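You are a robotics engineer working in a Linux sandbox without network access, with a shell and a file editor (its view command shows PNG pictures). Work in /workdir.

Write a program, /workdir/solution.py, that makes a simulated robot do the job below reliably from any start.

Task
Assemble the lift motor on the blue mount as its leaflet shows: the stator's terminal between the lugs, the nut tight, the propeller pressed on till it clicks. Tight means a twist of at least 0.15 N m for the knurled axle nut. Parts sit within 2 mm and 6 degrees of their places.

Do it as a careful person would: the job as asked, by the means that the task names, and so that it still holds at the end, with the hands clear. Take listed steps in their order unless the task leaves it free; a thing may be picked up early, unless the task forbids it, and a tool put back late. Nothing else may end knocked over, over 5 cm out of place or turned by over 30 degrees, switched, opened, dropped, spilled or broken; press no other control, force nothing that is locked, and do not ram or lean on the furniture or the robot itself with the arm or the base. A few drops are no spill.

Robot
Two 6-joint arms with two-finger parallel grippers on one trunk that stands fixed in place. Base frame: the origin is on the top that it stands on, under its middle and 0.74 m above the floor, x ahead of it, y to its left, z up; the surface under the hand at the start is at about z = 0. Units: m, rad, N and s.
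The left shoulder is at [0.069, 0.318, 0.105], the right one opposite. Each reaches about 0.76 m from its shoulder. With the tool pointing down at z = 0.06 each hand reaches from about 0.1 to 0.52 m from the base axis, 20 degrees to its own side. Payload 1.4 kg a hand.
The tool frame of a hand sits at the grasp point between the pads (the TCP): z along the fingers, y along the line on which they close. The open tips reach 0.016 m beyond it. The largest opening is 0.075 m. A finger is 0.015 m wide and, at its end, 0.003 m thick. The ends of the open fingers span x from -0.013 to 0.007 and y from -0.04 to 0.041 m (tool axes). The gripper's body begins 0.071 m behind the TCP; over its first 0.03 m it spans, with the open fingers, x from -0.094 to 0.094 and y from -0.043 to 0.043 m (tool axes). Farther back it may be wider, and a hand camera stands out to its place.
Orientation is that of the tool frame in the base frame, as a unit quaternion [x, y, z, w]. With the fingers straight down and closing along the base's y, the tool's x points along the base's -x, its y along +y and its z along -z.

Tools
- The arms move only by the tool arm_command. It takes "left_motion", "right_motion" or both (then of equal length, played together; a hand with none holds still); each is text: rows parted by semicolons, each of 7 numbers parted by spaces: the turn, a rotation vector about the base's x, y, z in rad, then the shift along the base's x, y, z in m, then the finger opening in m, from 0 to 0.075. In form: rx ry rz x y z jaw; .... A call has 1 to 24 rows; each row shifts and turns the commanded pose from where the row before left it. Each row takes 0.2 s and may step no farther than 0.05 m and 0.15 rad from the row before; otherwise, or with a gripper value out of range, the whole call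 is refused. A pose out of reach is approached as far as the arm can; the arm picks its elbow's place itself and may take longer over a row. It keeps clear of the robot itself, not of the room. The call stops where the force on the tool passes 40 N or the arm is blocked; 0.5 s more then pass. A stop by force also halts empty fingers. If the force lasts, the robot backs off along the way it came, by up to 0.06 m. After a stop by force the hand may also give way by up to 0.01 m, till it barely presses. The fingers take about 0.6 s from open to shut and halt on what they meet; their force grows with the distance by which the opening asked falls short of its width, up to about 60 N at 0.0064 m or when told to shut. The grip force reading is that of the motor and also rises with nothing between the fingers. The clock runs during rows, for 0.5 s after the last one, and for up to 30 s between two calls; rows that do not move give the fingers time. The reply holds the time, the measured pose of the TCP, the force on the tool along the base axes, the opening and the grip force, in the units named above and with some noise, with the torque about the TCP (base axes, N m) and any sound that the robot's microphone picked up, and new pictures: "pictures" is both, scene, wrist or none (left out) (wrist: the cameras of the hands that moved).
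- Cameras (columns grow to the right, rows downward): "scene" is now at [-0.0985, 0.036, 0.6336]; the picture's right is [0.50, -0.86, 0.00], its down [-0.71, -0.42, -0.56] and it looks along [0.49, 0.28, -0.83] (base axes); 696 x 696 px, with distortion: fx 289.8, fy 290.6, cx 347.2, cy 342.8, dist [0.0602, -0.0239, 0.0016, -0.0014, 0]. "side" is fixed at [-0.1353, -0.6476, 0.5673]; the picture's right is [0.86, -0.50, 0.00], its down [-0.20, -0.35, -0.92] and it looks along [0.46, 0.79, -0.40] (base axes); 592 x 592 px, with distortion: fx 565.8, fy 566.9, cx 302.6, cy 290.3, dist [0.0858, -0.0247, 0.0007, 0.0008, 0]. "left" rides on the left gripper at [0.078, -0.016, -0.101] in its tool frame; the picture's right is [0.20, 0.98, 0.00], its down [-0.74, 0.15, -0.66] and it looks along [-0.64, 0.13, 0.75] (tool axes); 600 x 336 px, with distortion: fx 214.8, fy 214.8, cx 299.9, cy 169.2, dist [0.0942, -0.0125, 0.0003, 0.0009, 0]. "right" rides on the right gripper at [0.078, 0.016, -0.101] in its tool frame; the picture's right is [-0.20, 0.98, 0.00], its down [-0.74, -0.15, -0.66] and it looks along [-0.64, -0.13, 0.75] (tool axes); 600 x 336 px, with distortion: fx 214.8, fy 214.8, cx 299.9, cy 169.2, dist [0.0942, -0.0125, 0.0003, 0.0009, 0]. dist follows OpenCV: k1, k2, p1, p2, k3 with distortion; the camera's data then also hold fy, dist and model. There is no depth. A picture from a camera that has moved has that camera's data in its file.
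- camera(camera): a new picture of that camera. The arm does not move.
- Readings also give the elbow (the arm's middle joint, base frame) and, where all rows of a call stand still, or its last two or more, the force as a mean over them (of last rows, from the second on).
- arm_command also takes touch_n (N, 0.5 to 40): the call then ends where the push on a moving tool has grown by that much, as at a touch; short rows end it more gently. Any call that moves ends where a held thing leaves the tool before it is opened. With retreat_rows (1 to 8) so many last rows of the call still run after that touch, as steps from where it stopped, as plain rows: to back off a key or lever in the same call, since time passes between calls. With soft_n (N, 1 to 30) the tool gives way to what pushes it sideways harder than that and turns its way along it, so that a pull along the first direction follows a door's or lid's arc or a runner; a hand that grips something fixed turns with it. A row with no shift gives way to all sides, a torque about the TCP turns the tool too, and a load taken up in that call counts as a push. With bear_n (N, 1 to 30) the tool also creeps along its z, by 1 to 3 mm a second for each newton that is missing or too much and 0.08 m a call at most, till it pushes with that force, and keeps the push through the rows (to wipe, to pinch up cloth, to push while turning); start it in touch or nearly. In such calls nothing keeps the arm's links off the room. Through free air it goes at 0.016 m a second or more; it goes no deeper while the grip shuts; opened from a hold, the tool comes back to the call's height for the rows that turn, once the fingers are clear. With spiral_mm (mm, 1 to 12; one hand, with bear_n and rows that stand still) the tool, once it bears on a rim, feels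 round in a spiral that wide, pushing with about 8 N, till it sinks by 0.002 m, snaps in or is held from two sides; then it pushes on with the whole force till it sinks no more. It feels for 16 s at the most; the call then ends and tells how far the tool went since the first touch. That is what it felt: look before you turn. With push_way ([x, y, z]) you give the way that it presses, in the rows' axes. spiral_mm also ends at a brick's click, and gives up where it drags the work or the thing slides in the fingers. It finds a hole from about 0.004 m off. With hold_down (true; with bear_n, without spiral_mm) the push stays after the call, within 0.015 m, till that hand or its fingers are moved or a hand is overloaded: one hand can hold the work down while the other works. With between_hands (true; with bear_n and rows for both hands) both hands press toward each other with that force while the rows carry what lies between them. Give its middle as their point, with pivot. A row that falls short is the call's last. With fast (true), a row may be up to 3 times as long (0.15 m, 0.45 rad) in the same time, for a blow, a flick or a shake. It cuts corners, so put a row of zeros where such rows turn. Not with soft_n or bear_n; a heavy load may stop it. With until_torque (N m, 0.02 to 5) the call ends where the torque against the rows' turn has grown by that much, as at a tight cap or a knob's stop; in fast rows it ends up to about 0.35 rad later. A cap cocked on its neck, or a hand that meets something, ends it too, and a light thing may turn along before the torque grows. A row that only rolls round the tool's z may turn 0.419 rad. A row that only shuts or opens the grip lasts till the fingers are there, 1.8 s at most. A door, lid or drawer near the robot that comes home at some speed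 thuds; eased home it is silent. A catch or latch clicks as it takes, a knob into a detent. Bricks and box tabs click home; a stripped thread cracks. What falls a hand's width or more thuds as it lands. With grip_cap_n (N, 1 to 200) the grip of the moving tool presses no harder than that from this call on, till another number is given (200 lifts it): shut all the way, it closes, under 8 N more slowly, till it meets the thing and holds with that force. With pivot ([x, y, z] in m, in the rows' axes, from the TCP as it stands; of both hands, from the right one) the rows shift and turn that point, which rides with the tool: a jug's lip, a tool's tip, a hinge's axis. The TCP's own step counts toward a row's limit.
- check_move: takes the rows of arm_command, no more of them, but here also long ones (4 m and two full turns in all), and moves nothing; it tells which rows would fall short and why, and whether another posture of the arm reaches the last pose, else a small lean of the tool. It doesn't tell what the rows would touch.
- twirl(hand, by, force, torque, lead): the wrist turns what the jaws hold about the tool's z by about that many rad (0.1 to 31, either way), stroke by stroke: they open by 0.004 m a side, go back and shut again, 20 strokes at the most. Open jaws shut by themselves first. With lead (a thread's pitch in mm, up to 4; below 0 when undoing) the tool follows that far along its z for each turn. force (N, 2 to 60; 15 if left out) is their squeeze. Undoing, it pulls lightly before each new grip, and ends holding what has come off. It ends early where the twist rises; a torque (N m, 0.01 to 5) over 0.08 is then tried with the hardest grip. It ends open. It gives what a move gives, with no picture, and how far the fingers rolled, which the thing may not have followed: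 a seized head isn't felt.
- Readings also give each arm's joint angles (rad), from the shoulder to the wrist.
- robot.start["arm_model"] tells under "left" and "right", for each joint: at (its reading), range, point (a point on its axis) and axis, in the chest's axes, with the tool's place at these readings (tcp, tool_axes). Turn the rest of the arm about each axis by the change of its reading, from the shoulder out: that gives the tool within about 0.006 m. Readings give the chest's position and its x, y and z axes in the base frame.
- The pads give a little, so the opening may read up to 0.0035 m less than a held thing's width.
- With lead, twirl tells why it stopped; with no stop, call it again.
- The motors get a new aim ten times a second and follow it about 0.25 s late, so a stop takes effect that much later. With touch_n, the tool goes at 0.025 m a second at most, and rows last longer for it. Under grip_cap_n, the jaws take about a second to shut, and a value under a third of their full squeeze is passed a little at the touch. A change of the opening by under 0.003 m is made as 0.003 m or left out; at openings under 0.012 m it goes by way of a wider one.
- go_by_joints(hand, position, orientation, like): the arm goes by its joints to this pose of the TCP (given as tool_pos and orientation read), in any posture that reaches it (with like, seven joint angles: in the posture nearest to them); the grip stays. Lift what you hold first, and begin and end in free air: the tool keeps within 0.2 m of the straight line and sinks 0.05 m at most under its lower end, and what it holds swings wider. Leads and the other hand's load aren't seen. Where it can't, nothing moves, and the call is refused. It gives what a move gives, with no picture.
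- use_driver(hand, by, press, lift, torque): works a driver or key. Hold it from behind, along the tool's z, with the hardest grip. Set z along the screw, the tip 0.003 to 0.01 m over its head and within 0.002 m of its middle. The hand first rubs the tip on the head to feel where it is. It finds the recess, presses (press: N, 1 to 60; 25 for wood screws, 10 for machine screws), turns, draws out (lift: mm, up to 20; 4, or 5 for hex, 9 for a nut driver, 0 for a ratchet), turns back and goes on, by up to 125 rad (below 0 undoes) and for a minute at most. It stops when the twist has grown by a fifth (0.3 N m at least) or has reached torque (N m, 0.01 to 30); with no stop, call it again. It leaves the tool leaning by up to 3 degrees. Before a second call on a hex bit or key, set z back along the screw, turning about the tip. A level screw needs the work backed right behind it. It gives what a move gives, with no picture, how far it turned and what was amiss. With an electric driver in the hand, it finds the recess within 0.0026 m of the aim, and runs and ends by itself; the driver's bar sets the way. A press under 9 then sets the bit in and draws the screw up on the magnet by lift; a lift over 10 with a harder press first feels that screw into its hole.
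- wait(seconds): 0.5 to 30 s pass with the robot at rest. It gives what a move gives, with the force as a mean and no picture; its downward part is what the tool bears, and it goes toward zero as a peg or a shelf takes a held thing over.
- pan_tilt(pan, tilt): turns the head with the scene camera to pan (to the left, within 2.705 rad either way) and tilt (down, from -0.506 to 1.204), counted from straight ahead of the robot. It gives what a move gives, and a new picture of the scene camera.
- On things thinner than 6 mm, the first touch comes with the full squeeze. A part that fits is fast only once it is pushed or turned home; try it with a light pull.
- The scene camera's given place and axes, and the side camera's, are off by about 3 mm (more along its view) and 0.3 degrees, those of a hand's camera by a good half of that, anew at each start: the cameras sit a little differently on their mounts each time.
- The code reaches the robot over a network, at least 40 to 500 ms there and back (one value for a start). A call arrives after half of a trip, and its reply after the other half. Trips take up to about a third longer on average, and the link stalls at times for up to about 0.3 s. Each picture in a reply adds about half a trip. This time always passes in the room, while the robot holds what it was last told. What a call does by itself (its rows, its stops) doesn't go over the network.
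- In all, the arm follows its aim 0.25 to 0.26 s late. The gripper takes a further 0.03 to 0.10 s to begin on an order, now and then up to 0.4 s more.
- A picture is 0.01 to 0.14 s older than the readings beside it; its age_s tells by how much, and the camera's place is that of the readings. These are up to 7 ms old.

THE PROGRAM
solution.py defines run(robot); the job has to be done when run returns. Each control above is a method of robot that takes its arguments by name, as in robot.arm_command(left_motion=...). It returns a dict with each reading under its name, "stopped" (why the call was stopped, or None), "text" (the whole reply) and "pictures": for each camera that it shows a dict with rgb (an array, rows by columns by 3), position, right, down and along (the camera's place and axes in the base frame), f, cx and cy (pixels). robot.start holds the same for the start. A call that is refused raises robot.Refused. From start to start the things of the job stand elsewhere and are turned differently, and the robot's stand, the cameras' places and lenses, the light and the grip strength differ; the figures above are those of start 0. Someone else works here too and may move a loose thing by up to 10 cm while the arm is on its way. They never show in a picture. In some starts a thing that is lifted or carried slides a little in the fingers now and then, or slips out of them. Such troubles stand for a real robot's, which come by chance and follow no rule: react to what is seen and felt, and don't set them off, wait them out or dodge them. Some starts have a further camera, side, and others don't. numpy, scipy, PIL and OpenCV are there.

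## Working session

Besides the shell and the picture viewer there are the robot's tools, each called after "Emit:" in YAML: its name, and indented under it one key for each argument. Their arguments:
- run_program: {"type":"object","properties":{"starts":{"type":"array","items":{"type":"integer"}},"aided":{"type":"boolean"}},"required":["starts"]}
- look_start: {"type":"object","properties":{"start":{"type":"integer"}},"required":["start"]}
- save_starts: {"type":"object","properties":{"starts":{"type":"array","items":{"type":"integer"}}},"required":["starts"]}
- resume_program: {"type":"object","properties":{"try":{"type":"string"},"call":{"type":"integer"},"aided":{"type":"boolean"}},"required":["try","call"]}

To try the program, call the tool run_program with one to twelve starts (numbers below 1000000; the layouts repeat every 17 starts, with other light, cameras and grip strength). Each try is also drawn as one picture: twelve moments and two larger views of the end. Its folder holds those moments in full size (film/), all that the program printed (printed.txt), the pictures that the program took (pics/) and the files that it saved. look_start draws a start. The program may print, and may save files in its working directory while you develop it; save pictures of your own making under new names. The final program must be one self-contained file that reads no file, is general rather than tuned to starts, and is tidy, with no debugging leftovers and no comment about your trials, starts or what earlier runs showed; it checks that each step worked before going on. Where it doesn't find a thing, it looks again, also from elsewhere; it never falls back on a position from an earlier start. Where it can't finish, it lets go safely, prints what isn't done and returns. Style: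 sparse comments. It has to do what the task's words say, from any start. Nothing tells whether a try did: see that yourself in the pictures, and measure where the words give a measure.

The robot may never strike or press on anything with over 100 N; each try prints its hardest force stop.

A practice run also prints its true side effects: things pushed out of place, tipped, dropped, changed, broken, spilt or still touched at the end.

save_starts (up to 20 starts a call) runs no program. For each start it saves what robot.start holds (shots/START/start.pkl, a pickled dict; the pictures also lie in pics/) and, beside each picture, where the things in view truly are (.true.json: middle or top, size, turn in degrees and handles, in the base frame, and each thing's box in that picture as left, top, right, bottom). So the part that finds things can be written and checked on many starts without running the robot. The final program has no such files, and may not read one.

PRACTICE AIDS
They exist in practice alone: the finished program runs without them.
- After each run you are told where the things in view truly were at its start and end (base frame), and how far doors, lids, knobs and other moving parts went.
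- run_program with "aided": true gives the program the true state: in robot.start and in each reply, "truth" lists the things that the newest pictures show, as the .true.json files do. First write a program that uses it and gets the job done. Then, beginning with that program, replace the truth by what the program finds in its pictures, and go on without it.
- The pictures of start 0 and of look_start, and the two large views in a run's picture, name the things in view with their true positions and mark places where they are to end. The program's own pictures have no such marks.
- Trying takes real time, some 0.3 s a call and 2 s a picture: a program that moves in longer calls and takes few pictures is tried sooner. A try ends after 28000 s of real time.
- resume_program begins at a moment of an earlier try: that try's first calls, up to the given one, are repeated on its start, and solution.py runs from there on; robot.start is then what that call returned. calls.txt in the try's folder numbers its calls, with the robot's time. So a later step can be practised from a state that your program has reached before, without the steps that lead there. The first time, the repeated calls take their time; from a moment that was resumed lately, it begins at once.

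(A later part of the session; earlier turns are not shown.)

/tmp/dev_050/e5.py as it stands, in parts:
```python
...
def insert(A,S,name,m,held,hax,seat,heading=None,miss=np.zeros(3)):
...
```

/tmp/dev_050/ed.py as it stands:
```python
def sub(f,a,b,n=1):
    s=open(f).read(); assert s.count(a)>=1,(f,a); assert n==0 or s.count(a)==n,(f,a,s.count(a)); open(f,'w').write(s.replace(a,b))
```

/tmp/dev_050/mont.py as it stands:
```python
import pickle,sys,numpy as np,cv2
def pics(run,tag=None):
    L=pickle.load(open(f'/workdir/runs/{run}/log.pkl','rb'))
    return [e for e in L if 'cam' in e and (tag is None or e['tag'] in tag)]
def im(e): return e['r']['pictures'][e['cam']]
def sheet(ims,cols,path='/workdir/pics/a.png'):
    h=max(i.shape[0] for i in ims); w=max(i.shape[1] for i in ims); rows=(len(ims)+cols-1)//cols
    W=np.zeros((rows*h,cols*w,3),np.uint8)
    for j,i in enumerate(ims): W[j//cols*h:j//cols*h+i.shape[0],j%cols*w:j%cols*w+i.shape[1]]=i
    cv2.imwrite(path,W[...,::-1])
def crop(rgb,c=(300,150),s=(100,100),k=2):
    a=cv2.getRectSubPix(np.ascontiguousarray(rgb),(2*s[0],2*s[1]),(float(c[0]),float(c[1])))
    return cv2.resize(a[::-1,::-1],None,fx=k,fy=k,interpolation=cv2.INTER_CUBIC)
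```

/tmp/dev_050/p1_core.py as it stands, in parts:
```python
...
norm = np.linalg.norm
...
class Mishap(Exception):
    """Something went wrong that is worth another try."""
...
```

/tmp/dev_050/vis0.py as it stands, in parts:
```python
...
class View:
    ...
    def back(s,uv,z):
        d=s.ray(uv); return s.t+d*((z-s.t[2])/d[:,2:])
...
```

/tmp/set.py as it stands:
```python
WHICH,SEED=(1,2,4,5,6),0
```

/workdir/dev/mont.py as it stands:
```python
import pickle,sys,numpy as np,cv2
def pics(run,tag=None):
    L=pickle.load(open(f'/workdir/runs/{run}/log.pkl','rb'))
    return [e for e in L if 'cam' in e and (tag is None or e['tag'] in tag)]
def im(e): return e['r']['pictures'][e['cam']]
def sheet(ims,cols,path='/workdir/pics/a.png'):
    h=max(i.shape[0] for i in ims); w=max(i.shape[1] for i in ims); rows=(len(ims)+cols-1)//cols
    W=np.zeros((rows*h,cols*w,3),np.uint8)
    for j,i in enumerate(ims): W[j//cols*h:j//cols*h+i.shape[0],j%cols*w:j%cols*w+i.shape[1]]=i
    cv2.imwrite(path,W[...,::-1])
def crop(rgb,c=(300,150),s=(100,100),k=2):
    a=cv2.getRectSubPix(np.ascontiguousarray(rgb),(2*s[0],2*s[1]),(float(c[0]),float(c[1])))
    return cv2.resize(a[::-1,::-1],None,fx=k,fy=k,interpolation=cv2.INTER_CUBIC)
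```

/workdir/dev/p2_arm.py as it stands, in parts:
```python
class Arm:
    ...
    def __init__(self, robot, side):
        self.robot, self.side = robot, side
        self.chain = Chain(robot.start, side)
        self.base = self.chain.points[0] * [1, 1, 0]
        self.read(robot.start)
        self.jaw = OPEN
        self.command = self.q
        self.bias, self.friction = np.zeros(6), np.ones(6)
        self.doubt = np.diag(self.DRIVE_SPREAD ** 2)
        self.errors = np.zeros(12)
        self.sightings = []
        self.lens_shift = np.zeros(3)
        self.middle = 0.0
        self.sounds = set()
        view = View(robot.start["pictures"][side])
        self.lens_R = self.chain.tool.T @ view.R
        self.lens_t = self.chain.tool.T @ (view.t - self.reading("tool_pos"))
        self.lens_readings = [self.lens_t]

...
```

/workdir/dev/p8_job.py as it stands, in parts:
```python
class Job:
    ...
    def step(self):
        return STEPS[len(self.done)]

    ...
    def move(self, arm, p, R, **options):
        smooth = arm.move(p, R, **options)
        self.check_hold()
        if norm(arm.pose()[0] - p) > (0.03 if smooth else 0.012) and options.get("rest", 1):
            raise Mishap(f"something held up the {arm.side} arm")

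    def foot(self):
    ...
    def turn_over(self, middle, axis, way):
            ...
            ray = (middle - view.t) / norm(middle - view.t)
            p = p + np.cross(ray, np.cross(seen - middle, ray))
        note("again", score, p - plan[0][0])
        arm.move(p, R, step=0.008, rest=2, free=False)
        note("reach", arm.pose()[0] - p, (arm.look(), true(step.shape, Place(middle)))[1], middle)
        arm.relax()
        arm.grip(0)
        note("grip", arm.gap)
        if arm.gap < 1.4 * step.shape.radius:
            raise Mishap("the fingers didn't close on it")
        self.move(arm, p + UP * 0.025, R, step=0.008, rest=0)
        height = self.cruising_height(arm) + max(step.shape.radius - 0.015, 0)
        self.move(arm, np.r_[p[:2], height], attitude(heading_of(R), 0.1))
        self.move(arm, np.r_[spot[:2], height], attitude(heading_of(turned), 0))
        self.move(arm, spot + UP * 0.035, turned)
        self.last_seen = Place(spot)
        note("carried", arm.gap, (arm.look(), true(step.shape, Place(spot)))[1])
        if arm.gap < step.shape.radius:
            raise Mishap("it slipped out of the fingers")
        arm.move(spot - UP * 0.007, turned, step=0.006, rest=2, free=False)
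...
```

```bash
cd /workdir/dev; cat p7_plan.py p6b_fall.py; cat e22.py e23.py
```

```text
class Step:
    """How a part is fitted. Heights are those of its foot above the bench.

    score, share, likeness: how well it has to match when sought, when seen close up, and after a fall.
    depth: how far below its top the fingertips go.
    entry: where it meets what guides it. release: where it is let go. seat: where it ends.
    """

    def __init__(self, shape, score, share, likeness, depth, entry, release, seat):
        self.shape, self.score, self.share, self.likeness = shape, score, share, likeness
        self.depth, self.entry, self.release, self.seat = depth, entry, release, seat
        self.top = seat + shape.height
        self.opening = min(2 * shape.radius + 0.024, OPEN)

    def grasp(self, place, R):
        """The TCP for holding the part with the tool's axes R."""
        depth = self.depth
        if place.top[2] - self.shape.height < 0.013:
            depth = min(depth, self.shape.height - 0.0017)
        return place.top - place.axis * (depth - 0.004) - R @ [0.001, 0, 0.012]


STEPS = [
    Step(BEARING, 0.82, 0.55, 0.45, 0.008, Mount.TIP, 0.047, 0.035),
    Step(SPACER, 0.78, 0.55, 0.62, 0.008, Mount.TIP, 0.047, 0.042),
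    Step(BEARING, 0.82, 0.55, 0.45, 0.008, Mount.TIP, 0.054, 0.052),
    Step(STATOR, 0.60, 0.40, 0.47, 0.013, 0.0365, 0.030, 0.030),
    Step(BELL, 0.82, 0.55, 0.60, 0.017, 0.058, 0.036, 0.0365),
    Step(NUT, 0.58, 0.35, 0.38, 0.009, Mount.TIP, 0.0668, 0.060),
    Step(PROPELLER, 0.72, 0.35, 0.58, 0.034, 0.079, 0.061, 0.059),
]
REVERSIBLE = (BEARING, SPACER)
PITCHES = (0.03, 0.15, 0.25, 0.35, 0.47)
ROLLS = np.linspace(-1.8, 1.8, 19)


def footprint(shape, place):
    """A part as upright cylinders: x, y, radius, height."""
    cylinders = [[*place.top[:2], shape.radius, place.top[2] + 0.004]]
    if shape is PROPELLER:
        for along in np.arange(-0.125, 0.13, 0.025):
            cylinders.append([*(place.top + place.way * along)[:2], 0.016, place.top[2] - 0.02])
    return cylinders


class Planner:
    """Chooses how the hand is turned, so that it reaches and stays clear of things."""

    def __init__(self, arm, mount, done, obstacles, chance):
        self.arm, self.mount, self.chance = arm, mount, chance
        self.obstacles = np.array([[*arm.base[:2], 0.06, 0.3], [0, 0, 0.045, 0.7]] + obstacles)
        x, y, _ = mount.centre
        self.motor = np.array([[x, y, 0.004, Mount.TIP], [x, y, Mount.FLANGE_R, 0.033],
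                               [*(mount.centre - flat(mount.yaw) * 0.034)[:2], 0.012, 0.037]]
                              + [[*screw[:2], 0.005, screw[2]] for screw in mount.screws()]
                              + [[x, y, step.shape.radius, step.top] for step in done])

    def cost(self, p, R, gap, rise):
        roll = wrap(heading_of(R) - self.arm.outward(p))
        if abs(roll) > 1.9:
            return np.inf
        margin = flat(self.arm.outward(p)) * 0.006
        q = self.arm.solve(p + margin + UP * rise, R)
        if q is None or self.arm.solve(p - margin, R, q) is None:
            return np.inf
        hand = hand_points(gap)
        points = p + hand @ R.T
        if points[hand[:, 2] < -0.03, 2].min() < 0.01:
            return np.inf
        on_motor = norm((p - self.mount.centre)[:2]) < 0.012
        cylinders = self.obstacles if on_motor else np.r_[self.obstacles, self.motor]
        beside = norm(points[:, None, :2] - cylinders[:, :2], axis=2) - cylinders[:, 2]
        room = np.maximum(beside, points[:, 2:] - cylinders[:, 3]).min(0)
        # The leaflet stands behind the work and leans away from it.
        wrist = self.arm.chain.links(q)[3][3:] + [0.05, 0, 0]
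        overhang = max((np.r_[points, wrist] @ [1, 0, -0.5]).max() - self.mount.centre[0] - 0.11, 0)
        return 3 * (np.maximum(1 - room / 0.012, 0) ** 2).sum() + 30 * overhang + 0.3 * roll ** 2 + self.chance()

    def vantage(self, point, height, rolls):
        """A pose from which the camera looks down at a point."""
        options = []
        for pitch in PITCHES + (0.6,):
            for heading in self.arm.outward(point) + rolls:
                p, R = np.r_[point[:2], height] - flat(heading) * 0.03, attitude(heading, pitch)
                p[0] = min(p[0], self.mount.centre[0] + 0.1)
                options.append((2 * pitch + self.cost(p, R, OPEN, 0), p, R))
        cost, p, R = min(options, key=lambda option: option[0])
        return (p, R) if cost < np.inf else None

    def transfer(self, step, found):
        """The tool's axes for taking the part and its heading over the axle, or None."""
        seated = Place(self.mount.centre + UP * (step.entry + step.shape.height))

        @functools.cache
        def take(heading, pitch):
            R = tilted(found.axis) @ attitude(heading, pitch)
            return self.cost(step.grasp(found, R), R, step.opening, step.depth + 0.012)

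        @functools.cache
        def put(heading, pitch):
            R = attitude(heading, pitch)
            return self.cost(step.grasp(seated, R), R, step.opening, 0.012)

        lugs = self.mount.yaw + np.pi
        if step.shape is STATOR:
            pairs = [(bearing_of(found.way) + turn, lugs + turn) for turn in np.arange(12) * np.pi / 6]
        elif step.shape is PROPELLER:
            pairs = [(bearing_of(found.way) + turn + one, lugs + turn + other)
                     for turn in (-0.5, 0.5) for one in (0, np.pi) for other in (0, np.pi)]
        else:
            pairs = [(self.arm.outward(found.top) + one, self.arm.outward(seated.top) + other)
                     for one in ROLLS for other in ROLLS]
        cost, pitch, first, second = min((4 * pitch + take(first, pitch) + put(second, pitch), pitch, first, second)
                                         for pitch in PITCHES for first, second in pairs)
        note("plan", self.arm.side, cost, pitch, wrap(first - self.arm.outward(found.top)), wrap(second - self.arm.outward(seated.top)))
        return (tilted(found.axis) @ attitude(first, pitch), second) if cost < np.inf else None

    def free_spots(self, room):
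        """Bare places near the mount, where the hand has play."""
        off = np.abs(norm(BENCH - self.arm.base[:2], axis=-1) - 0.29)
        x, y = np.moveaxis(BENCH - self.mount.centre[:2], 2, 0)
        usable = (off < 0.07) & (BENCH[..., 0] > 0.16) & (norm(BENCH, axis=-1) > 0.2) & (x < 0.09) & (abs(y) < 0.3)
        score, spots = (np.minimum(room, 0.08) + 0.01 - 0.1 * off) * usable, []
        for _ in range(6):
            spots.append(np.r_[BENCH.reshape(-1, 2)[score.argmax()], 0])
            score *= norm(BENCH - spots[-1][:2], axis=-1) > 0.04
        return spots

    def overturn(self, step, middle, axis, way, room):
        """Poses for taking a tipped part across a level diameter, and for setting it down more upright."""
        shape, outward, inverted = step.shape, self.arm.outward, axis[2] < -0.8
        headings = bearing_of(np.cross(way, UP) if shape is PROPELLER else axis) + np.array([0, np.pi])
        if abs(axis[2]) > 0.8 and shape is not PROPELLER:
            headings = np.r_[headings, outward(middle) + ROLLS[::2]]
        terminal = way if shape is STATOR else np.zeros(3)

        def option(point, heading, pitch):
            R = attitude(heading, pitch)
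            p = point - R @ [-0.001, 0, 0.006]
            return self.cost(p, R, step.opening, 0.025), pitch, p, R

        def crowding(points, margin):
            gaps = sample(room, (points[:, 1::-1] - BENCH[0, 0, ::-1]) / CELL)
            return np.maximum(1 - gaps / margin, 0).max()

        def leaning(angle):
            """Turned too little, a part falls back. Let go at a middling lean, the top-heavy nut tumbles right over."""
            angle = abs(wrap(angle, np.pi if shape in REVERSIBLE else 2 * np.pi))
            return 6 * max(angle, 0.1) + 2 * (angle > 2) + 4 * (shape is NUT and 0.35 < angle < 0.8)

        takes, puts, pitches = [], [], np.linspace(-0.88, 0.88, 17)
        for heading in headings[np.abs(wrap(headings - outward(middle))) < 1.7]:
            for pitch in pitches:
                lean = wrap(np.arctan2(-axis @ flat(heading), axis[2]) - pitch)
                # The spinner is held on that side of the blades from which the fingers come.
                along = {NUT: 0.003, PROPELLER: 0.005 if abs(lean) < 1.7 else -0.019}.get(shape, 0)
                cost, _, p, R = option(middle + axis * along, heading, pitch)
                cost += 6 * (abs(axis @ R[:, 1]) + (shape is PROPELLER and 1.45 < abs(lean) < 2.4))
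                takes.append((cost + 12 * (terminal @ R[:, 1]) ** 2, lean, terminal @ R, (p, R)))
        height = shape.radius if inverted else max(shape.height / 2 + 0.004, 0.011)
        for spot in self.free_spots(room):
            for heading in outward(spot) + np.array([-1.6, -1.3, 1.3, 1.6]):
                span = np.outer(np.linspace(-0.14, 0.14, 15), flat(heading + np.pi / 2)) * (shape is PROPELLER)
                crowd = 8 * crowding(spot[None], shape.radius + 0.035) + 5 * crowding(spot + span, 0.025)
                options = [option(spot + UP * height, heading, pitch) for pitch in pitches]
                # It may take a second turn, for which the hand has to lean both ways there.
                crowd += min(options[3][0] + options[-3][0], 10) * (0.5 if axis[2] < 0.5 else 0)
                for cost, pitch, p, R in options:
                    puts.append((cost + crowd + crowding(p + HAND @ R.T, 0.02), pitch, (p, R)))
        # The stator mustn't be set down on its terminal.
        plans = [(first + second + leaning(lean + pitch) + 10 * (put[1][2] @ tail < -0.4), take, put)
                 for first, lean, tail, take in takes for second, pitch, put in puts]
        cost, take, put = min(plans, key=lambda plan: plan[0], default=(np.inf, None, None))
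        note("overturn", self.arm.side, cost, *[(p, round(wrap(heading_of(R) - outward(p)), 2), round(np.arcsin(R[:, 2] @ flat(heading_of(R))), 2))[i] for p, R in ((take, put) if take else ()) for i in range(3)])
        return (take, put) if cost < np.inf else None


SHINE, PALE, STEEL, IRON, BLACK, HOLLOW = [(level,) * 3 for level in (1.3, 1.05, 0.75, 0.6, 0.28, 0.1)]
SEAL, BRASS, BORE, GLINT = (0.8, 0.35, 0.35), (0.8, 0.63, 0.27), (0.45, 0.35, 0.12), (1.6, 1.35, 0.65)
RED, COPPER, ORANGE = (0.75, 0.12, 0.2), (0.9, 0.55, 0.33), (1.2, 0.75, 0.22)
GREEN, SHADE = (0.4, 0.65, 0.45), (0.24, 0.36, 0.28)
# Each part from top to bottom as coloured pieces, each the hull of circles given by radius and depth in mm.
BODIES = {
    "bearing": [(BLACK, 4, 0), (STEEL, 5.8, 0), (SEAL, 9.3, 0), (STEEL, 11, 0, 11, 7), (SEAL, 9.3, 7), (STEEL, 5.8, 7),
                (BLACK, 4, 7)],
    "spacer": [(BORE, 4.2, 0), (BRASS, 6.9, 0, 6.9, 10), (BORE, 4.2, 10)],
    "stator": [(SHADE, 17, 0), (GREEN, 20, 0), (COPPER, 24, 1, 24.5, 3), (IRON, 25, 3, 25, 15),
               (COPPER, 24.5, 15, 24, 17.5), (GREEN, 20, 17, 20, 22), (SHADE, 17, 22)],
    "bell": [(STEEL, 9, 0), (RED, 14, 0, 29, 5, 29, 9), (BLACK, 29, 9, 29, 28), (RED, 24, 23)],
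    "nut": [(BLACK, 3.9, 0), (SHINE, 12.6, 0), (STEEL, 12.6, 0, 12.6, 12), (SHINE, 12.6, 12), (STEEL, 7.3, 12),
            (PALE, 6, 12, 6, 19), (SHINE, 6, 19), (BLACK, 3.9, 19)],
    "propeller": [(BLACK, 1, 0, 10, 4, 15, 9, 18, 16, 18.7, 22, 18.7, 40), (HOLLOW, 15.5, 40)],
}
TERMINAL = np.array([(out, aside, depth) for out in (19, 41) for aside in (-6, 6) for depth in (18, 22)]) / 1000
AXES = [flat(angle) * np.sin(tilt) + UP * np.cos(tilt)
        for tilt, count in ((0, 1), (0.45, 8), (0.91, 14), (np.pi / 2, 18), (1.9, 14), (2.7, 8), (np.pi, 1))
        for angle in np.arange(count) * 2 * np.pi / count]


def bench_colours(view, known):
    """The bench from above. What this view doesn't show stays as it was known."""
    uv = view.project(np.dstack([BENCH, np.full(BENCH.shape[:2], 0.012)]))
    colours = cv2.remap(tint(view, "any"), uv.astype(np.float32), None, cv2.INTER_LINEAR)
    return np.where(view.shows(uv)[..., None], colours, known)


def relief(colours, radius):
    """How much a thing of this radius stands out from its surroundings. NaN where the bench is unseen."""
    seen = np.isfinite(colours).astype(np.float32)
    inner, outer = (blur(np.nan_to_num(colours), sigma) / (blur(seen, sigma) + 1e-3)
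                    for sigma in np.array([0.33, 1.5]) * radius / CELL)
    return norm(inner - outer + 0 * colours, axis=-1)


def free_room(colours):
    """How far each place is from anything but bare bench."""
    return cv2.distanceTransform(np.uint8(relief(colours, 0.012) < 0.06), cv2.DIST_L2, 5) * CELL


def spot_neighbours(colours):
    """The wooden boards that carry other people's parts, as upright cylinders."""
    r, g, b = np.moveaxis(np.nan_to_num(colours), 2, 0)
    wood = np.uint8((r - g > 0.04) & (g - b > 0.08) & (r - g < 1.5 * (g - b)))
    _, labels, sizes, _ = cv2.connectedComponentsWithStats(cv2.dilate(wood, np.ones((3, 3))))
    for label in np.flatnonzero(sizes[1:, cv2.CC_STAT_AREA] * CELL ** 2 > 0.004) + 1:
        cv2.fillConvexPoly(wood, cv2.convexHull(cv2.findNonZero(np.uint8(labels == label))), 2)
    inside = cv2.erode(wood, np.ones((17, 17)))[::10, ::10] == 2
    return [[x, y, 0.02, 0.07] for x, y in BENCH[::10, ::10][inside]]


def novelty(before, now, shape):
    """How clearly something of the part's size has turned up at each place."""
    new = np.nan_to_num(np.fmin(relief(now - before, shape.radius), relief(now, shape.radius)))
    return blur(new, shape.radius / CELL / 3)


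def spot_changes(new, near):
    """The likeliest places for a part that fell near a point."""
    score = new / (1 + (norm(BENCH - near[:2], axis=-1) / 0.15) ** 2)
    return [Place(np.r_[BENCH[i, j], 0.022]) for _, i, j in peaks(score, 0.05, 12)]


def traits(rgb):
    """Edges, whichever side is the brighter, and colours."""
    dx, dy = (cv2.Sobel(np.log(rgb + 0.15), -1, *order, scale=0.125) for order in ((1, 0), (0, 1)))
    strength = (dx * dx + dy * dy).mean(2) + 0.01
    r, g, b = np.moveaxis(rgb, 2, 0)
    level = (r + g + b) / 3
    return {"square": blur((dx * dx - dy * dy).mean(2) / strength, 1),
            "oblique": blur((2 * dx * dy).mean(2) / strength, 1),
            "red": 1.5 * (r - g) / (level + 0.2), "yellow": 1.5 * (g - b) / (level + 0.2),
            "dark": np.maximum(0.7 - 1.3 * level, 0)}


def circle(axis):
    return flat(np.arange(24) * np.pi / 12) @ np.linalg.svd(axis[None])[2][[1, 2, 0]]


def paint(view, shape, middle, axis, way, half):
    """A small picture of the part, centred on its middle."""
    picture, ring, pieces = np.ones((2 * half + 1, 2 * half + 1, 3), np.float32), circle(axis), []
    for colour, *circles in BODIES[shape.name]:
        radii, depths = np.reshape(circles, (-1, 2, 1, 1)).swapaxes(0, 1) / 1000
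        pieces.append((colour, ring * radii - axis * depths))
    if shape is STATOR and way is not None:
        pieces.append((ORANGE, TERMINAL @ [way, np.cross(axis, way), -axis]))
    top, corner = middle + axis * shape.height / 2, view.project(middle) - half
    for colour, points in pieces[::-1 if (view.t - middle) @ axis > 0 else 1]:
        uv = view.project(top + points).reshape(-1, 2) - corner
        cv2.fillConvexPoly(picture, cv2.convexHull((uv * 16).astype(np.int32)), colour, shift=4)
    sight = (view.t - middle) / norm(view.t - middle)
    if shape in (NUT, SPACER):
        # Glints run along the side.
        lit = ring[::2][ring[::2] @ sight > 0.1] if shape is NUT else [ring[(ring @ (sight + UP / 2)).argmax()]]
        for side in lit:
            ends = top + side * (shape.radius - 0.001) - np.outer([0.001, min(0.011, shape.height - 0.001)], axis)
            ends = (view.project(ends) - corner).round().astype(int).tolist()
            cv2.line(picture, *ends, SHINE if shape is NUT else GLINT)
    return picture


def match_pose(views, shape, middle, poses, reach):
    """The likeliest of the poses near a place, as (score, middle, axis, way)."""
    steps = np.linspace(-reach, reach, 29)
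    grid = middle + np.stack(np.meshgrid(steps, steps, np.linspace(-0.008, 0.008, 9)), -1).reshape(-1, 3)
    # A part is likelier to stand or lie than to lean.
    scores = np.outer([-0.02 * np.sqrt(abs(axis[2]) * norm(axis[:2]) * 2) for axis, _ in poses], np.ones(len(grid)))
    for view in views:
        scale = 1.2 * view.K[0, 0] / max((middle - view.t) @ view.R[:, 2], 0.1)
        half = int(scale * np.hypot(TERMINAL.max() if shape is STATOR else shape.radius, shape.height / 2)) + 5
        wide, centre = half + int(scale * (reach + 0.008)), view.project(middle)
        seen = traits(blur(cv2.getRectSubPix(tint(view, "rgb"), (2 * wide + 1,) * 2, tuple(centre)), 0.8))
        uv = view.project(grid) - centre + wide
        for score, pose in zip(scores, poses):
            picture = paint(view, shape, middle, *pose, half)
            window = cv2.dilate(np.uint8(picture[..., 1] != 1), np.ones((7, 7)))
            fit = match(seen, traits(blur(picture, 1.0)), window)
            score += sample(0.7 * cv2.dilate(fit, np.ones((3, 3))) + 0.3 * fit, uv) / len(views)
    i, j = np.unravel_index(scores.argmax(), scores.shape)
    return scores[i, j], grid[j], *poses[i]


def how_it_lies(views, shape, middle):
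    """The pose of a part that may have tipped over, as (score, middle, axis, way)."""
    if shape is PROPELLER:
        # It can only roll round its blades.
        seen = [pair for view in views for pair in spot(view, shape, norm(BENCH - middle[:2], axis=-1) < 0.05)]
        if not seen:
            return 0, middle, UP, None
        way = max(seen, key=lambda pair: pair[0])[1].way
        poses = [(rot(way * angle) @ UP, way) for angle in np.radians(np.arange(0, 360, 10))]
        return match_pose(views, shape, middle, poses, 0.028)
    _, middle, axis, _ = match_pose(views, shape, middle, [(axis, None) for axis in AXES], 0.028)
    sides, turns = np.linalg.svd(axis[None])[2][1:], np.linspace(-0.26, 0.26, 5)
    poses = [(UP, None)] + [(rot([a, b] @ sides) @ axis, None) for a in turns for b in turns]
    score, middle, axis, _ = match_pose(views, shape, middle, poses, 0.01)
    if shape is STATOR:
        # Its terminal tells its bottom from its top.
        return match_pose(views, shape, middle, list(itertools.product((axis, -axis), circle(axis))), 0.01)
    return score, middle, axis, None
def run(robot):
    robot = Spy(robot); job = Job(robot); JOB[:] = [job]; res = []
    rnd = np.random.default_rng(int(robot.start['left_tool_pos'][0] * 1e5) + SEED)
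    try:
        job.find_mount(); job.clear_away(); job.scene()
        for arm in job.by_reach(job.mount.centre): job.use(arm)
        for k in WHICH:
            step = STEPS[k]; job.done = STEPS[:k]; job.last_seen = None; job.tries = 0
            job.before.setdefault(step.shape, job.bench)
            for drop in range(DROPS + 1):
                n0 = len(LOG)
                for job.tries in range(int(drop > 0), 10):
                    note('==', step.shape.name, job.tries)
                    try:
                        if job.tries: job.recover()
                        job.take(job.find()); job.lift(); job.rise(job.arm); break
                    except Mishap as m: note('MISHAP', m)
                else:
                    res.append((step.shape.name[:4], 'FAIL')); job.recover(); break
                arm = job.arm; arm.look(); t = true(step.shape, Place(arm.pose()[0]))
                if drop: res.append((step.shape.name[:4], job.tries, sum('overturn' in l and int(l.split()[0]) > n0 for l in OUT), len(LOG) - n0, t.split()[3:4]))
                try:
                    if drop == DROPS: job.put_back(); break
                    p, R = arm.pose(); s = rnd.uniform(0, 0.6) * (norm((p - job.mount.centre)[:2]) > 0.13)
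                    p = p + s * (job.mount.centre - p) * [1, 1, 0]
                    job.move(arm, p, attitude(heading_of(R), 0) @ rot([rnd.uniform(-.5, .5), rnd.uniform(-.7, .7), 0]), rest=2)
                    job.last_seen, job.held = job.held.moved(*arm.pose()), None; job.fallen.add(step.shape)
                    arm.grip(step.opening); note('DROP', job.last_seen.top)
                except Mishap as m: note('MISHAP', m)
    finally:
        dump(robot); print(res)
def run(robot):
    robot = Spy(robot); job = Job(robot); JOB[:] = [job]; res = {}
    rnd = np.random.default_rng(int(robot.start['left_tool_pos'][0] * 1e5) + SEED); place = job.place
    def dropping():
        k, step, arm = len(job.done), job.step, job.arm
        if k not in WHICH or k in res: return place()
        job.rise(arm); p, R = arm.pose(); far = norm((p - job.mount.centre)[:2])
        s = rnd.uniform(0, max(1 - 0.07 / far, 0)) * rnd.uniform(0.3, 1)
        p = p + s * (job.mount.centre - p) * [1, 1, 0]
        job.move(arm, p, R @ rot([rnd.uniform(-.3, .3), rnd.uniform(-.4, .4), 0]), rest=2)
        job.last_seen, job.held = job.held.moved(*arm.pose()), None; job.fallen.add(step.shape)
        arm.grip(step.opening); note('DROP', job.last_seen.top); res[k] = len(LOG)
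        raise Mishap('DROP')
    job.place = dropping
    try:
        job.assemble(); print('ASSEMBLED')
    except (Trouble, Mishap, robot.Refused) as t: print('FAILED', t)
    finally:
        pickle.dump([dict(call='start', r=robot.start)] + LOG, open('log.pkl', 'wb')); open('notes.txt', 'w').write('\n'.join(OUT) + '\n')
        print([(STEPS[k].shape.name[:4], sum(e.get('done') == k for e in LOG)) for k in res])
    job.withdraw()
```

```bash
cd /workdir/dev; cp -r /workdir/dev /tmp/dev_055; cat > /tmp/ed1.py <<'EOF'
import sys; sys.path.insert(0,'/workdir/dev')
from ed import sub
sub('p2_arm.py', '''        self.sightings = []
        self.lens_shift''', '''        self.sightings, self.missed = [], []
        self.lens_shift''')
sub('p8_job.py', '''            raise Mishap(f"something held up the {arm.side} arm")
''', '''            arm.missed.append((p, R))
            raise Mishap(f"something held up the {arm.side} arm")
''')
sub('p8_job.py', '''        if arm.gap < 1.4 * step.shape.radius:
            raise Mishap("the fingers didn't close on it")
''', '''        if arm.gap < 1.4 * step.shape.radius:
            arm.missed.append((p, R))
            raise Mishap("the fingers didn't close on it")
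''')
sub('p7_plan.py', '''        return 3 * (np.maximum(1 - room / 0.012, 0) ** 2).sum() + 30 * overhang + 0.3 * roll ** 2 + self.chance()
''', '''        failed = sum(norm(p - point) < 0.03 and norm(R - axes) < 0.4 for point, axes in self.arm.missed)
        crowding = (np.maximum(1 - room / 0.012, 0) ** 2).sum()
        return 3 * crowding + 30 * overhang + 0.3 * roll ** 2 + 1.5 * failed + self.chance()
''')
sub('p7_plan.py', '''"""Turned too little, a part falls back. Let go at a middling lean, the top-heavy nut tumbles right over."""''',
 '''"""Turned too little, a part falls back. Let go at a middling lean, the top-heavy nut tumbles over."""''')
EOF
python /tmp/ed1.py; grep -n "Arm(\|class Arm\|sightings" rv.py dbg.py | head; printf 'WHICH,DROPS,SEED=(5,),3,0\n' > /tmp/set.py; ./mk.sh e22.py /tmp/set.py
```

```text
dbg.py:27:                e['state'] = dict(arms=[dict(errors=a.errors.copy(), sightings=list(a.sightings), bias=a.bias.copy(), friction=a.friction.copy(), lens_readings=list(a.lens_readings[-15:]), lens_shift=a.lens_shift.copy(), middle=a.middle) for a in j.arms], arm=j.arm.side, pegs=list(j.pegs), held=pl(j.held), last_seen=pl(j.last_seen), heading=j.heading, felt=j.felt, taken=j.taken and (pl(j.taken[0]), j.taken[1]))
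```

Emit:
run_program:
  starts: [4,7,9,13]
  aided: true

```text
start 4: the program ran to its end; ended at 661 s after 315 calls; force stops 0; side effects: none; picture: runs/056_start4/film.png
truly, at the start (base frame, m): ball bearing middle [0.259, -0.103, 0.022], turned 95.0 degrees; ball bearing middle [0.318, -0.097, 0.022], turned 95.0 degrees; brass bearing spacer middle [0.264, -0.158, 0.023], turned 95.0 degrees; copper-wound stator middle [0.359, -0.187, 0.019], turned 96.0 degrees; rotor bell middle [0.493, -0.141, 0.019], turned -3.0 degrees; knurled axle nut middle [0.42, -0.163, 0.018], turned 6.0 degrees; spinner propeller middle [0.427, 0.141, 0.02], turned -151.0 degrees; red motor arm middle [0.374, -0.37, 0.039], turned 90.0 degrees; white motor arm middle [0.43, -0.37, 0.039], turned 90.0 degrees; white motor arm middle [0.318, -0.37, 0.039], turned 90.0 degrees; arm board middle [0.397, -0.37, 0.009], turned -90.0 degrees; top plate middle [0.512, -0.37, 0.023], turned 0.0 degrees; red motor arm middle [0.262, -0.37, 0.039], turned 90.0 degrees; motor parts board middle [0.352, -0.139, 0.012], turned -85.0 degrees; lift motor leaflet middle [0.64, 0.038, 0.133], turned -90.0 degrees; quadcopter hub plate middle [0.375, -0.67, 0.024], turned -90.0 degrees
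truly, at the end (base frame, m): ball bearing middle [0.26, -0.102, 0.022], turned 94.0 degrees; ball bearing middle [0.32, -0.098, 0.022], turned 95.0 degrees; brass bearing spacer middle [0.265, -0.158, 0.023], turned 95.0 degrees; copper-wound stator middle [0.36, -0.188, 0.019], turned 95.0 degrees; rotor bell middle [0.494, -0.142, 0.019], turned -2.0 degrees; knurled axle nut middle [0.234, 0.027, 0.01], turned 42.0 degrees; spinner propeller middle [0.437, 0.223, 0.02], turned -148.0 degrees; white motor arm middle [0.318, -0.37, 0.039], turned 90.0 degrees; red motor arm middle [0.374, -0.37, 0.039], turned 90.0 degrees; red motor arm middle [0.262, -0.37, 0.039], turned 90.0 degrees; white motor arm middle [0.43, -0.37, 0.039], turned 90.0 degrees; arm board middle [0.397, -0.37, 0.009], turned -90.0 degrees; motor parts board middle [0.354, -0.14, 0.012], turned -85.0 degrees; top plate middle [0.512, -0.37, 0.023], turned 0.0 degrees; quadcopter hub plate middle [0.375, -0.67, 0.024], turned -90.0 degrees; lift motor leaflet middle [0.64, 0.038, 0.133], turned -90.0 degrees
calls 315 clock [660.5] ["   ! 174 arm_command ['heard: thud']", "198 MISHAP the fingers didn't close on it"]
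[('nut', 1, 1, 52, ['t1']), ('nut', 1, 1, 74, ['t0']), ('nut', 2, 4, 134, ['t1'])]

start 7: the program ran to its end; ended at 782 s after 411 calls; force stops 0; side effects: none; picture: runs/056_start7/film.png
truly, at the start (base frame, m): ball bearing middle [0.192, 0.167, 0.022], turned 85.0 degrees; ball bearing middle [0.252, 0.162, 0.022], turned 85.0 degrees; brass bearing spacer middle [0.188, 0.112, 0.023], turned 85.0 degrees; copper-wound stator middle [0.263, 0.084, 0.019], turned -95.0 degrees; rotor bell middle [0.324, 0.237, 0.018], turned 147.0 degrees; knurled axle nut middle [0.375, 0.052, 0.018], turned 105.0 degrees; spinner propeller middle [0.225, 0.443, 0.02], turned -6.0 degrees; lift motor leaflet middle [0.565, 0.244, 0.133], turned -98.0 degrees; quadcopter hub plate middle [0.325, -0.42, 0.024], turned -90.0 degrees; white motor arm middle [0.38, -0.12, 0.039], turned 90.0 degrees; arm board middle [0.347, -0.12, 0.009], turned -90.0 degrees; top plate middle [0.462, -0.12, 0.023], turned 0.0 degrees; red motor arm middle [0.324, -0.12, 0.039], turned 90.0 degrees; quadcopter leaflet middle [0.596, -0.42, 0.133], turned -90.0 degrees; white motor arm middle [0.268, -0.12, 0.039], turned 90.0 degrees; motor parts board middle [0.278, 0.115, 0.012], turned -95.0 degrees
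truly, at the end (base frame, m): ball bearing middle [0.192, 0.167, 0.022], turned 85.0 degrees; ball bearing middle [0.252, 0.162, 0.022], turned 85.0 degrees; brass bearing spacer middle [0.188, 0.112, 0.023], turned 85.0 degrees; copper-wound stator middle [0.263, 0.084, 0.019], turned -95.0 degrees; rotor bell middle [0.324, 0.237, 0.018], turned 147.0 degrees; knurled axle nut middle [0.382, 0.45, 0.01], turned 124.0 degrees; spinner propeller middle [0.223, 0.444, 0.02], turned -12.0 degrees; quadcopter hub plate middle [0.325, -0.42, 0.024], turned -90.0 degrees; lift motor leaflet middle [0.565, 0.244, 0.133], turned -98.0 degrees; quadcopter leaflet middle [0.596, -0.42, 0.133], turned -90.0 degrees; arm board middle [0.347, -0.12, 0.009], turned -90.0 degrees; red motor arm middle [0.324, -0.12, 0.039], turned 90.0 degrees; white motor arm middle [0.268, -0.12, 0.039], turned 90.0 degrees; white motor arm middle [0.38, -0.12, 0.039], turned 90.0 degrees; flight controller middle [0.412, -0.665, 0.016], turned -90.0 degrees; red motor arm middle [0.212, -0.12, 0.039], turned 90.0 degrees
calls 411 clock [782.2] []
[('nut', 1, 2, 77, ['t0']), ('nut', 1, 2, 104, ['t1']), ('nut', 1, 2, 182, ['t0'])]

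start 9: the program ran to its end; ended at 545 s after 298 calls; force stops 0; side effects: none; picture: runs/056_start9/film.png
truly, at the start (base frame, m): ball bearing middle [0.123, 0.118, 0.022], turned 98.0 degrees; ball bearing middle [0.183, 0.126, 0.022], turned 98.0 degrees; brass bearing spacer middle [0.13, 0.064, 0.023], turned 98.0 degrees; copper-wound stator middle [0.21, 0.052, 0.019], turned -82.0 degrees; rotor bell middle [0.14, -0.012, 0.02], turned -81.0 degrees; knurled axle nut middle [0.308, 0.052, 0.018], turned 98.0 degrees; spinner propeller middle [0.282, 0.323, 0.021], turned -74.0 degrees; lift motor leaflet middle [0.544, 0.234, 0.133], turned -90.0 degrees; top plate middle [0.412, -0.17, 0.023], turned 0.0 degrees; white motor arm middle [0.33, -0.17, 0.039], turned 90.0 degrees; arm board middle [0.297, -0.17, 0.009], turned -90.0 degrees; red motor arm middle [0.274, -0.17, 0.039], turned 90.0 degrees; quadcopter leaflet middle [0.546, -0.47, 0.133], turned -90.0 degrees; white motor arm middle [0.218, -0.17, 0.039], turned 90.0 degrees; quadcopter hub plate middle [0.275, -0.47, 0.024], turned -90.0 degrees; red motor arm middle [0.162, -0.17, 0.039], turned 90.0 degrees
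truly, at the end (base frame, m): ball bearing middle [0.123, 0.118, 0.022], turned 98.0 degrees; ball bearing middle [0.183, 0.126, 0.022], turned 98.0 degrees; brass bearing spacer middle [0.13, 0.064, 0.023], turned 98.0 degrees; copper-wound stator middle [0.21, 0.052, 0.019], turned -82.0 degrees; rotor bell middle [0.14, -0.012, 0.02], turned -81.0 degrees; knurled axle nut middle [0.111, 0.363, 0.011], turned 166.0 degrees; spinner propeller middle [0.282, 0.323, 0.021], turned -74.0 degrees; quadcopter hub plate middle [0.275, -0.47, 0.024], turned -90.0 degrees; quadcopter leaflet middle [0.546, -0.47, 0.133], turned -90.0 degrees; white motor arm middle [0.33, -0.17, 0.039], turned 90.0 degrees; arm board middle [0.297, -0.17, 0.009], turned -90.0 degrees; red motor arm middle [0.274, -0.17, 0.039], turned 90.0 degrees; white motor arm middle [0.218, -0.17, 0.039], turned 90.0 degrees; top plate middle [0.412, -0.17, 0.023], turned 0.0 degrees; red motor arm middle [0.162, -0.17, 0.039], turned 90.0 degrees; red signal plug middle [-0.188, 0.511, 0.007], turned 0.0 degrees
calls 298 clock [545.0] ["105 MISHAP it isn't in sight", "   ! 261 arm_command ['heard: thud']", '   ! 265 arm_command ["left hand out of reach, approached as far as the arm can: row 11 (r', '265 MISHAP something held up the left arm', '   ! 269 arm_command ["left hand out of reach, approached as far as the arm can: row 8 (ro', '269 MISHAP something held up the left arm', '   ! 273 arm_command ["left hand out of reach, approached as far as the arm can: row 10 (r', '273 MISHAP something held up the left arm', '   ! 277 arm_command ["left hand out of reach, approached as far as the arm can: row 8 (ro', '277 MISHAP something held up the left arm', '   ! 281 arm_command ["left hand out of reach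, approached as far as the arm can: row 10 (r', '281 MISHAP something held up the left arm']
[('nut', 2, 2, 149, ['t0']), ('nut', 1, 2, 75, ['t1']), ('nut', 'FAIL')]

start 13: the program ran to its end; ended at 624 s after 342 calls; force stops 0; side effects: none; picture: runs/056_start13/film.png
truly, at the start (base frame, m): ball bearing middle [0.273, -0.097, 0.022], turned 72.0 degrees; ball bearing middle [0.33, -0.115, 0.022], turned 72.0 degrees; brass bearing spacer middle [0.256, -0.15, 0.023], turned 72.0 degrees; copper-wound stator middle [0.354, -0.213, 0.019], turned 151.0 degrees; rotor bell middle [0.101, -0.148, 0.014], turned 122.0 degrees; knurled axle nut middle [0.412, -0.236, 0.018], turned 72.0 degrees; spinner propeller middle [0.263, 0.176, 0.02], turned 82.0 degrees; white motor arm middle [0.38, -0.42, 0.039], turned 90.0 degrees; red motor arm middle [0.324, -0.42, 0.039], turned 90.0 degrees; top plate middle [0.462, -0.42, 0.023], turned 0.0 degrees; motor parts board middle [0.345, -0.167, 0.012], turned -108.0 degrees; arm board middle [0.347, -0.42, 0.009], turned -90.0 degrees; white motor arm middle [0.268, -0.42, 0.039], turned 90.0 degrees; red motor arm middle [0.212, -0.42, 0.039], turned 90.0 degrees; lift motor leaflet middle [0.596, 0.0, 0.133], turned -90.0 degrees; quadcopter hub plate middle [0.325, -0.72, 0.024], turned -90.0 degrees
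truly, at the end (base frame, m): ball bearing middle [0.288, -0.093, 0.022], turned 73.0 degrees; ball bearing middle [0.302, -0.102, 0.019], turned -150.0 degrees; brass bearing spacer middle [0.271, -0.145, 0.023], turned 70.0 degrees; copper-wound stator middle [0.366, -0.21, 0.019], turned 149.0 degrees; rotor bell middle [0.101, -0.148, 0.014], turned 122.0 degrees; knurled axle nut middle [0.203, -0.046, 0.011], turned 142.0 degrees; spinner propeller middle [0.263, 0.176, 0.02], turned 82.0 degrees; motor parts board middle [0.359, -0.164, 0.012], turned -109.0 degrees; white motor arm middle [0.268, -0.42, 0.039], turned 90.0 degrees; red motor arm middle [0.212, -0.42, 0.039], turned 90.0 degrees; red motor arm middle [0.324, -0.42, 0.039], turned 90.0 degrees; white motor arm middle [0.38, -0.42, 0.039], turned 90.0 degrees; arm board middle [0.347, -0.42, 0.009], turned -90.0 degrees; lift motor leaflet middle [0.596, 0.0, 0.133], turned -90.0 degrees; top plate middle [0.462, -0.42, 0.023], turned 0.0 degrees
calls 342 clock [623.5] ["128 MISHAP it isn't in sight", "145 MISHAP the fingers didn't close on it", "178 MISHAP the fingers didn't close on it", "237 MISHAP the fingers didn't close on it", "256 MISHAP the fingers didn't close on it", "275 MISHAP the fingers didn't close on it", "301 MISHAP the fingers didn't close on it", "319 MISHAP the fingers didn't close on it", "339 MISHAP the fingers didn't close on it"]
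[('nut', 1, 0, 29, ['t2']), ('nut', 'FAIL')]
```

```bash
cd /workdir; ls runs/056_start9; awk '$1>=225' runs/056_start9/notes.txt | cut -c1-220 | head -70; echo; awk '$1>=95' runs/056_start13/notes.txt | cut -c1-220 | head -90; cat dev/lib.py
```

```text
calls.txt
film
film.png
log.pkl
notes.txt
pics
printed.txt
solution.py
225 grip 0.024
230 carried 0.024 T(157 551 z21-48 t13 y108.0)
231 down [5.9 -1.5 7.4] [-4.5 0.0 12.9]
241 lies 0.803 [161.7 551.3 12.0] 0.000 0.000 T(163 551 z0-19 t0 y110.0)
243 inspect 1 0.892 [162.6 549.4 25.9] None T(163 551 z0-19 t0 y110.0)
247 tri 3 [163.0 550.3 23.6]
247 plan left 0.242 0.030 0.200 0.400
250 measure 0.814 [162.9 550.6 23.6] [0.3 -0.3] None T(163 551 z0-19 t0 y110.0)
250  miss [-0.5 1.5 -1.1]
252 measure 0.668 [161.6 551.3 23.6] [0.9 -1.2] None T(163 551 z0-19 t0 y110.0)
252  miss [0.3 2.0 -0.8]
254 measure 0.759 [161.8 551.9 23.6] [0.8 -1.8] None T(163 551 z0-19 t0 y110.0)
254  miss [1.2 0.4 -0.8]
255 grip 0.023
256  held 0.643 [0.9 0.4 7.8] [-35.7 10.1] 0.679 [0.5 0.3 8.7] 
261 DROP [185.8 477.6 105.8]
261 == nut 1
264 new 0.135 [70.0 390.0 22.0]
265 MISHAP something held up the left arm
265 == nut 2
268 new 0.135 [70.0 390.0 22.0]
269 MISHAP something held up the left arm
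269 == nut 3
272 new 0.134 [70.0 390.0 22.0]
273 MISHAP something held up the left arm
273 == nut 4
276 new 0.136 [70.0 390.0 22.0]
277 MISHAP something held up the left arm
277 == nut 5
280 new 0.134 [70.0 390.0 22.0]
281 MISHAP something held up the left arm
281 == nut 6
284 new 0.137 [70.0 390.0 22.0]
285 MISHAP something held up the left arm
285 == nut 7
288 new 0.135 [70.0 390.0 22.0]
289 MISHAP something held up the left arm
289 == nut 8
292 new 0.136 [70.0 390.0 22.0]
293 MISHAP something held up the left arm
293 == nut 9
296 new 0.136 [70.0 390.0 22.0]
297 MISHAP something held up the left arm

96 lies 0.219 [412.3 -262.1 16.0] 90.000 80.000 T(355 -126 z3-37 t90 y131.0)
105 new 0.123 [372.0 -240.0 22.0]
111 lies 0.230 [392.1 -256.0 22.0] 90.000 -114.897 T(355 -126 z3-37 t90 y131.0)
122 new 0.065 [250.0 -142.0 26.0]
128 lies 0.439 [252.0 -152.0 14.0] 180.000 0.000 T(355 -126 z3-37 t90 y131.0)
128 MISHAP it isn't in sight
128 == nut 2
131 new 0.215 [356.0 -126.0 22.0]
137 lies 0.394 [351.3 -127.3 18.0] 90.000 -140.000 T(355 -126 z3-37 t90 y131.0)
138 overturn right 4.892 [345.2 -132.4 21.6] 0.170 0.770 [193.9 -39.0 19.1] 1.590 -0.550
141 again 0.312 [-1.2 0.9 -1.5]
143 reach [-3.6 -3.8 13.2] T(356 -125 z3-37 t90 y131.0) [351.3 -127.3 18.0]
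145 grip 0.000
145 MISHAP the fingers didn't close on it
145 == nut 3
150 new 0.282 [364.0 -114.0 22.0]
156 lies 0.363 [336.0 -118.0 12.0] 180.000 0.000 T(366 -120 z3-37 t90 y32.0)
156 new 0.342 [380.0 -236.0 22.0]
162 lies 0.254 [377.1 -256.6 30.0] 90.000 -120.000 T(366 -120 z3-37 t90 y32.0)
164 new 0.183 [276.0 -154.0 22.0]
170 lies 0.414 [261.4 -151.3 12.0] 180.000 0.000 T(366 -120 z3-37 t90 y32.0)
171 overturn right 14.204 [257.4 -153.2 13.1] -0.200 0.660 [192.3 -48.4 18.6] 1.290 -0.550
174 again 0.294 [-0.3 1.2 0.2]
176 reach [-2.0 -1.3 6.4] T(366 -120 z3-37 t90 y32.0) [261.4 -151.3 12.0]
178 grip 0.013
178 MISHAP the fingers didn't close on it
178 == nut 4
183 new 0.272 [366.0 -112.0 22.0]
189 lies 0.419 [364.0 -120.0 18.0] 90.000 120.000 T(366 -119 z3-37 t90 y32.0)
190 overturn right 9.164 [361.7 -116.0 23.9] -1.590 0.110 [192.0 -51.0 19.1] 1.590 -0.550
194 again 0.524 [-2.6 0.5 -1.0]
196 reach [-5.4 -3.8 1.3] T(366 -119 z3-37 t90 y32.0) [364.0 -120.0 18.0]
198 grip 0.023
204 carried 0.023 T(197 -51 z28-67 t56 y-175.0)
205 down [1.9 -3.7 1.0] [-0.8 0.5 5.7]
215 lies 0.360 [206.7 -49.7 8.0] 116.115 171.723 T(203 -46 z-8-30 t52 y142.0)
215 new 0.379 [380.0 -236.0 22.0]
221 lies 0.258 [383.7 -252.1 32.0] 90.000 -120.000 T(203 -46 z-8-30 t52 y142.0)
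223 new 0.249 [274.0 -144.0 22.0]
229 lies 0.443 [262.0 -144.0 12.0] 180.000 0.000 T(203 -46 z-8-30 t52 y142.0)
230 overturn right 15.629 [257.5 -144.0 13.1] -0.670 0.660 [182.5 -102.3 18.6] 1.290 -0.550
233 again 0.313 [0.9 -0.4 1.9]
235 reach [-3.9 -3.5 6.1] T(203 -46 z-8-30 t52 y142.0) [262.0 -144.0 12.0]
237 grip 0.012
237 MISHAP the fingers didn't close on it
237 == nut 5
242 new 0.254 [272.0 -144.0 22.0]
248 lies 0.451 [262.7 -144.7 12.0] 180.000 0.000 T(203 -46 z-8-30 t52 y142.0)
249 overturn right 16.532 [261.3 -149.0 13.1] 0.610 0.660 [185.9 -105.3 18.6] -1.590 -0.550
252 again 0.208 [0.0 0.0 0.0]
254 reach [0.4 -0.8 6.5] T(203 -46 z-8-30 t52 y142.0) [262.7 -144.7 12.0]
256 grip 0.013
256 MISHAP the fingers didn't close on it
256 == nut 6
261 new 0.263 [274.0 -144.0 22.0]
267 lies 0.457 [264.7 -145.3 12.0] 180.000 0.000 T(203 -46 z-8-30 t52 y142.0)
268 overturn right 16.622 [266.8 -149.3 13.1] 1.420 0.660 [188.2 -106.7 18.6] -1.290 -0.550
271 again 0.241 [0.0 0.0 0.0]
273 reach [-0.9 -3.2 8.0] T(203 -46 z-8-30 t52 y142.0) [264.7 -145.3 12.0]
275 grip 0.013
275 MISHAP the fingers didn't close on it
275 == nut 7
281 new 0.239 [296.0 -100.0 22.0]
287 lies 0.363 [294.0 -106.0 16.0] 153.694 -17.009 T(203 -46 z-8-30 t52 y142.0)
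287 new 0.236 [274.0 -144.0 22.0]
293 lies 0.440 [264.0 -146.0 14.0] 180.000 0.000 T(203 -46 z-8-30 t52 y142.0)
294 overturn right 15.479 [260.8 -149.7 14.6] 0.200 0.770 [188.2 -104.7 18.6] -1.290 -0.550
297 again 0.218 [0.0 0.0 0.0]
299 reach [2.2 1.0 4.1] T(203 -46 z-8-30 t52 y142.0) [264.0 -146.0 14.0]
301 grip 0.012
301 MISHAP the fingers didn't close on it
301 == nut 8
306 new 0.277 [276.0 -146.0 22.0]
312 lies 0.464 [267.4 -146.0 12.0] 180.000 0.000 T(203 -46 z-8-30 t52 y142.0)
313 overturn right 16.668 [267.7 -150.5 13.1] 1.010 0.660 [186.1 -104.8 18.6] 1.590 -0.550
315 again 0.256 [0.0 0.0 0.0]
317 reach [-1.9 -2.8 6.9] T(203 -46 z-8-30 t52 y142.0) [267.4 -146.0 12.0]
319 grip 0.012
319 MISHAP the fingers didn't close on it
319 == nut 9
324 new 0.300 [278.0 -146.0 22.0]
330 lies 0.448 [268.0 -146.0 14.0] 180.000 0.000 T(203 -46 z-8-30 t52 y142.0)
331 overturn right 16.606 [264.5 -142.6 14.6] -1.420 0.770 [186.5 -104.3 18.6] 1.290 -0.550
335 again 0.220 [0.0 0.0 0.0]
337 reach [-3.6 1.6 9.0] T(203 -46 z-8-30 t52 y142.0) [268.0 -146.0 14.0]
339 grip 0.012
339 MISHAP the fingers didn't close on it
import pickle,sys,time
exec(''.join(open('/workdir/dev/'+f).read() for f in sorted(__import__('os').listdir('/workdir/dev')) if f.startswith('p') and f[1].isdigit()))
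from mont import sheet,crop
np.set_printoptions(precision=3, suppress=True, linewidth=190)
def load(run): return pickle.load(open(f'/workdir/runs/{run}/log.pkl','rb'))
class Fake:
    def __init__(s,start): s.start=start
def views(L,tags=None,cams=('left','right')):
    arms={s:Arm(Fake(L[0]['r']),s) for s in ('left','right')}; out=[]
    for i,e in enumerate(L):
        if 'left_joint angles' in e['r']:
            for a in arms.values(): a.read(e['r'])
        if e.get('cam') in cams and (tags is None or any(e['tag'].startswith(t) for t in tags)):
            v=View(e['r']['pictures'][e['cam']]); v.side=e['cam']; v.tag=e['tag']; v.i=i; v.e=e
            if v.side in arms:
                A=arms[v.side]; tR=v.R@A.lens_R.T; v.q=A.chain.solve(v.t-tR@A.lens_t,tR,A.q); v.gap=A.gap; v.A=A; cal=e.get('cal')
            if v.side in arms:
                if cal: A.errors,A.lens_shift=cal
                A.mask(v)
            out.append(v)
    return arms,out
def draw(v,pts,c=None,s=(90,90),k=2,cols=((255,255,0),(255,0,255),(0,255,0),(255,128,0))):
    c=np.array((300,120) if c is None else c,float); I=np.ascontiguousarray(crop(v.rgb,c,s,k))
    for P,col in zip(pts,cols):
        for u in np.reshape(P,(-1,2)):
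            w=(c-u+np.array(s))*k-0.5
            if np.abs(w).max()<5000: cv2.circle(I,(int(w[0]*16),int(w[1]*16)),10,col,-1,cv2.LINE_AA,4)
    return I
```

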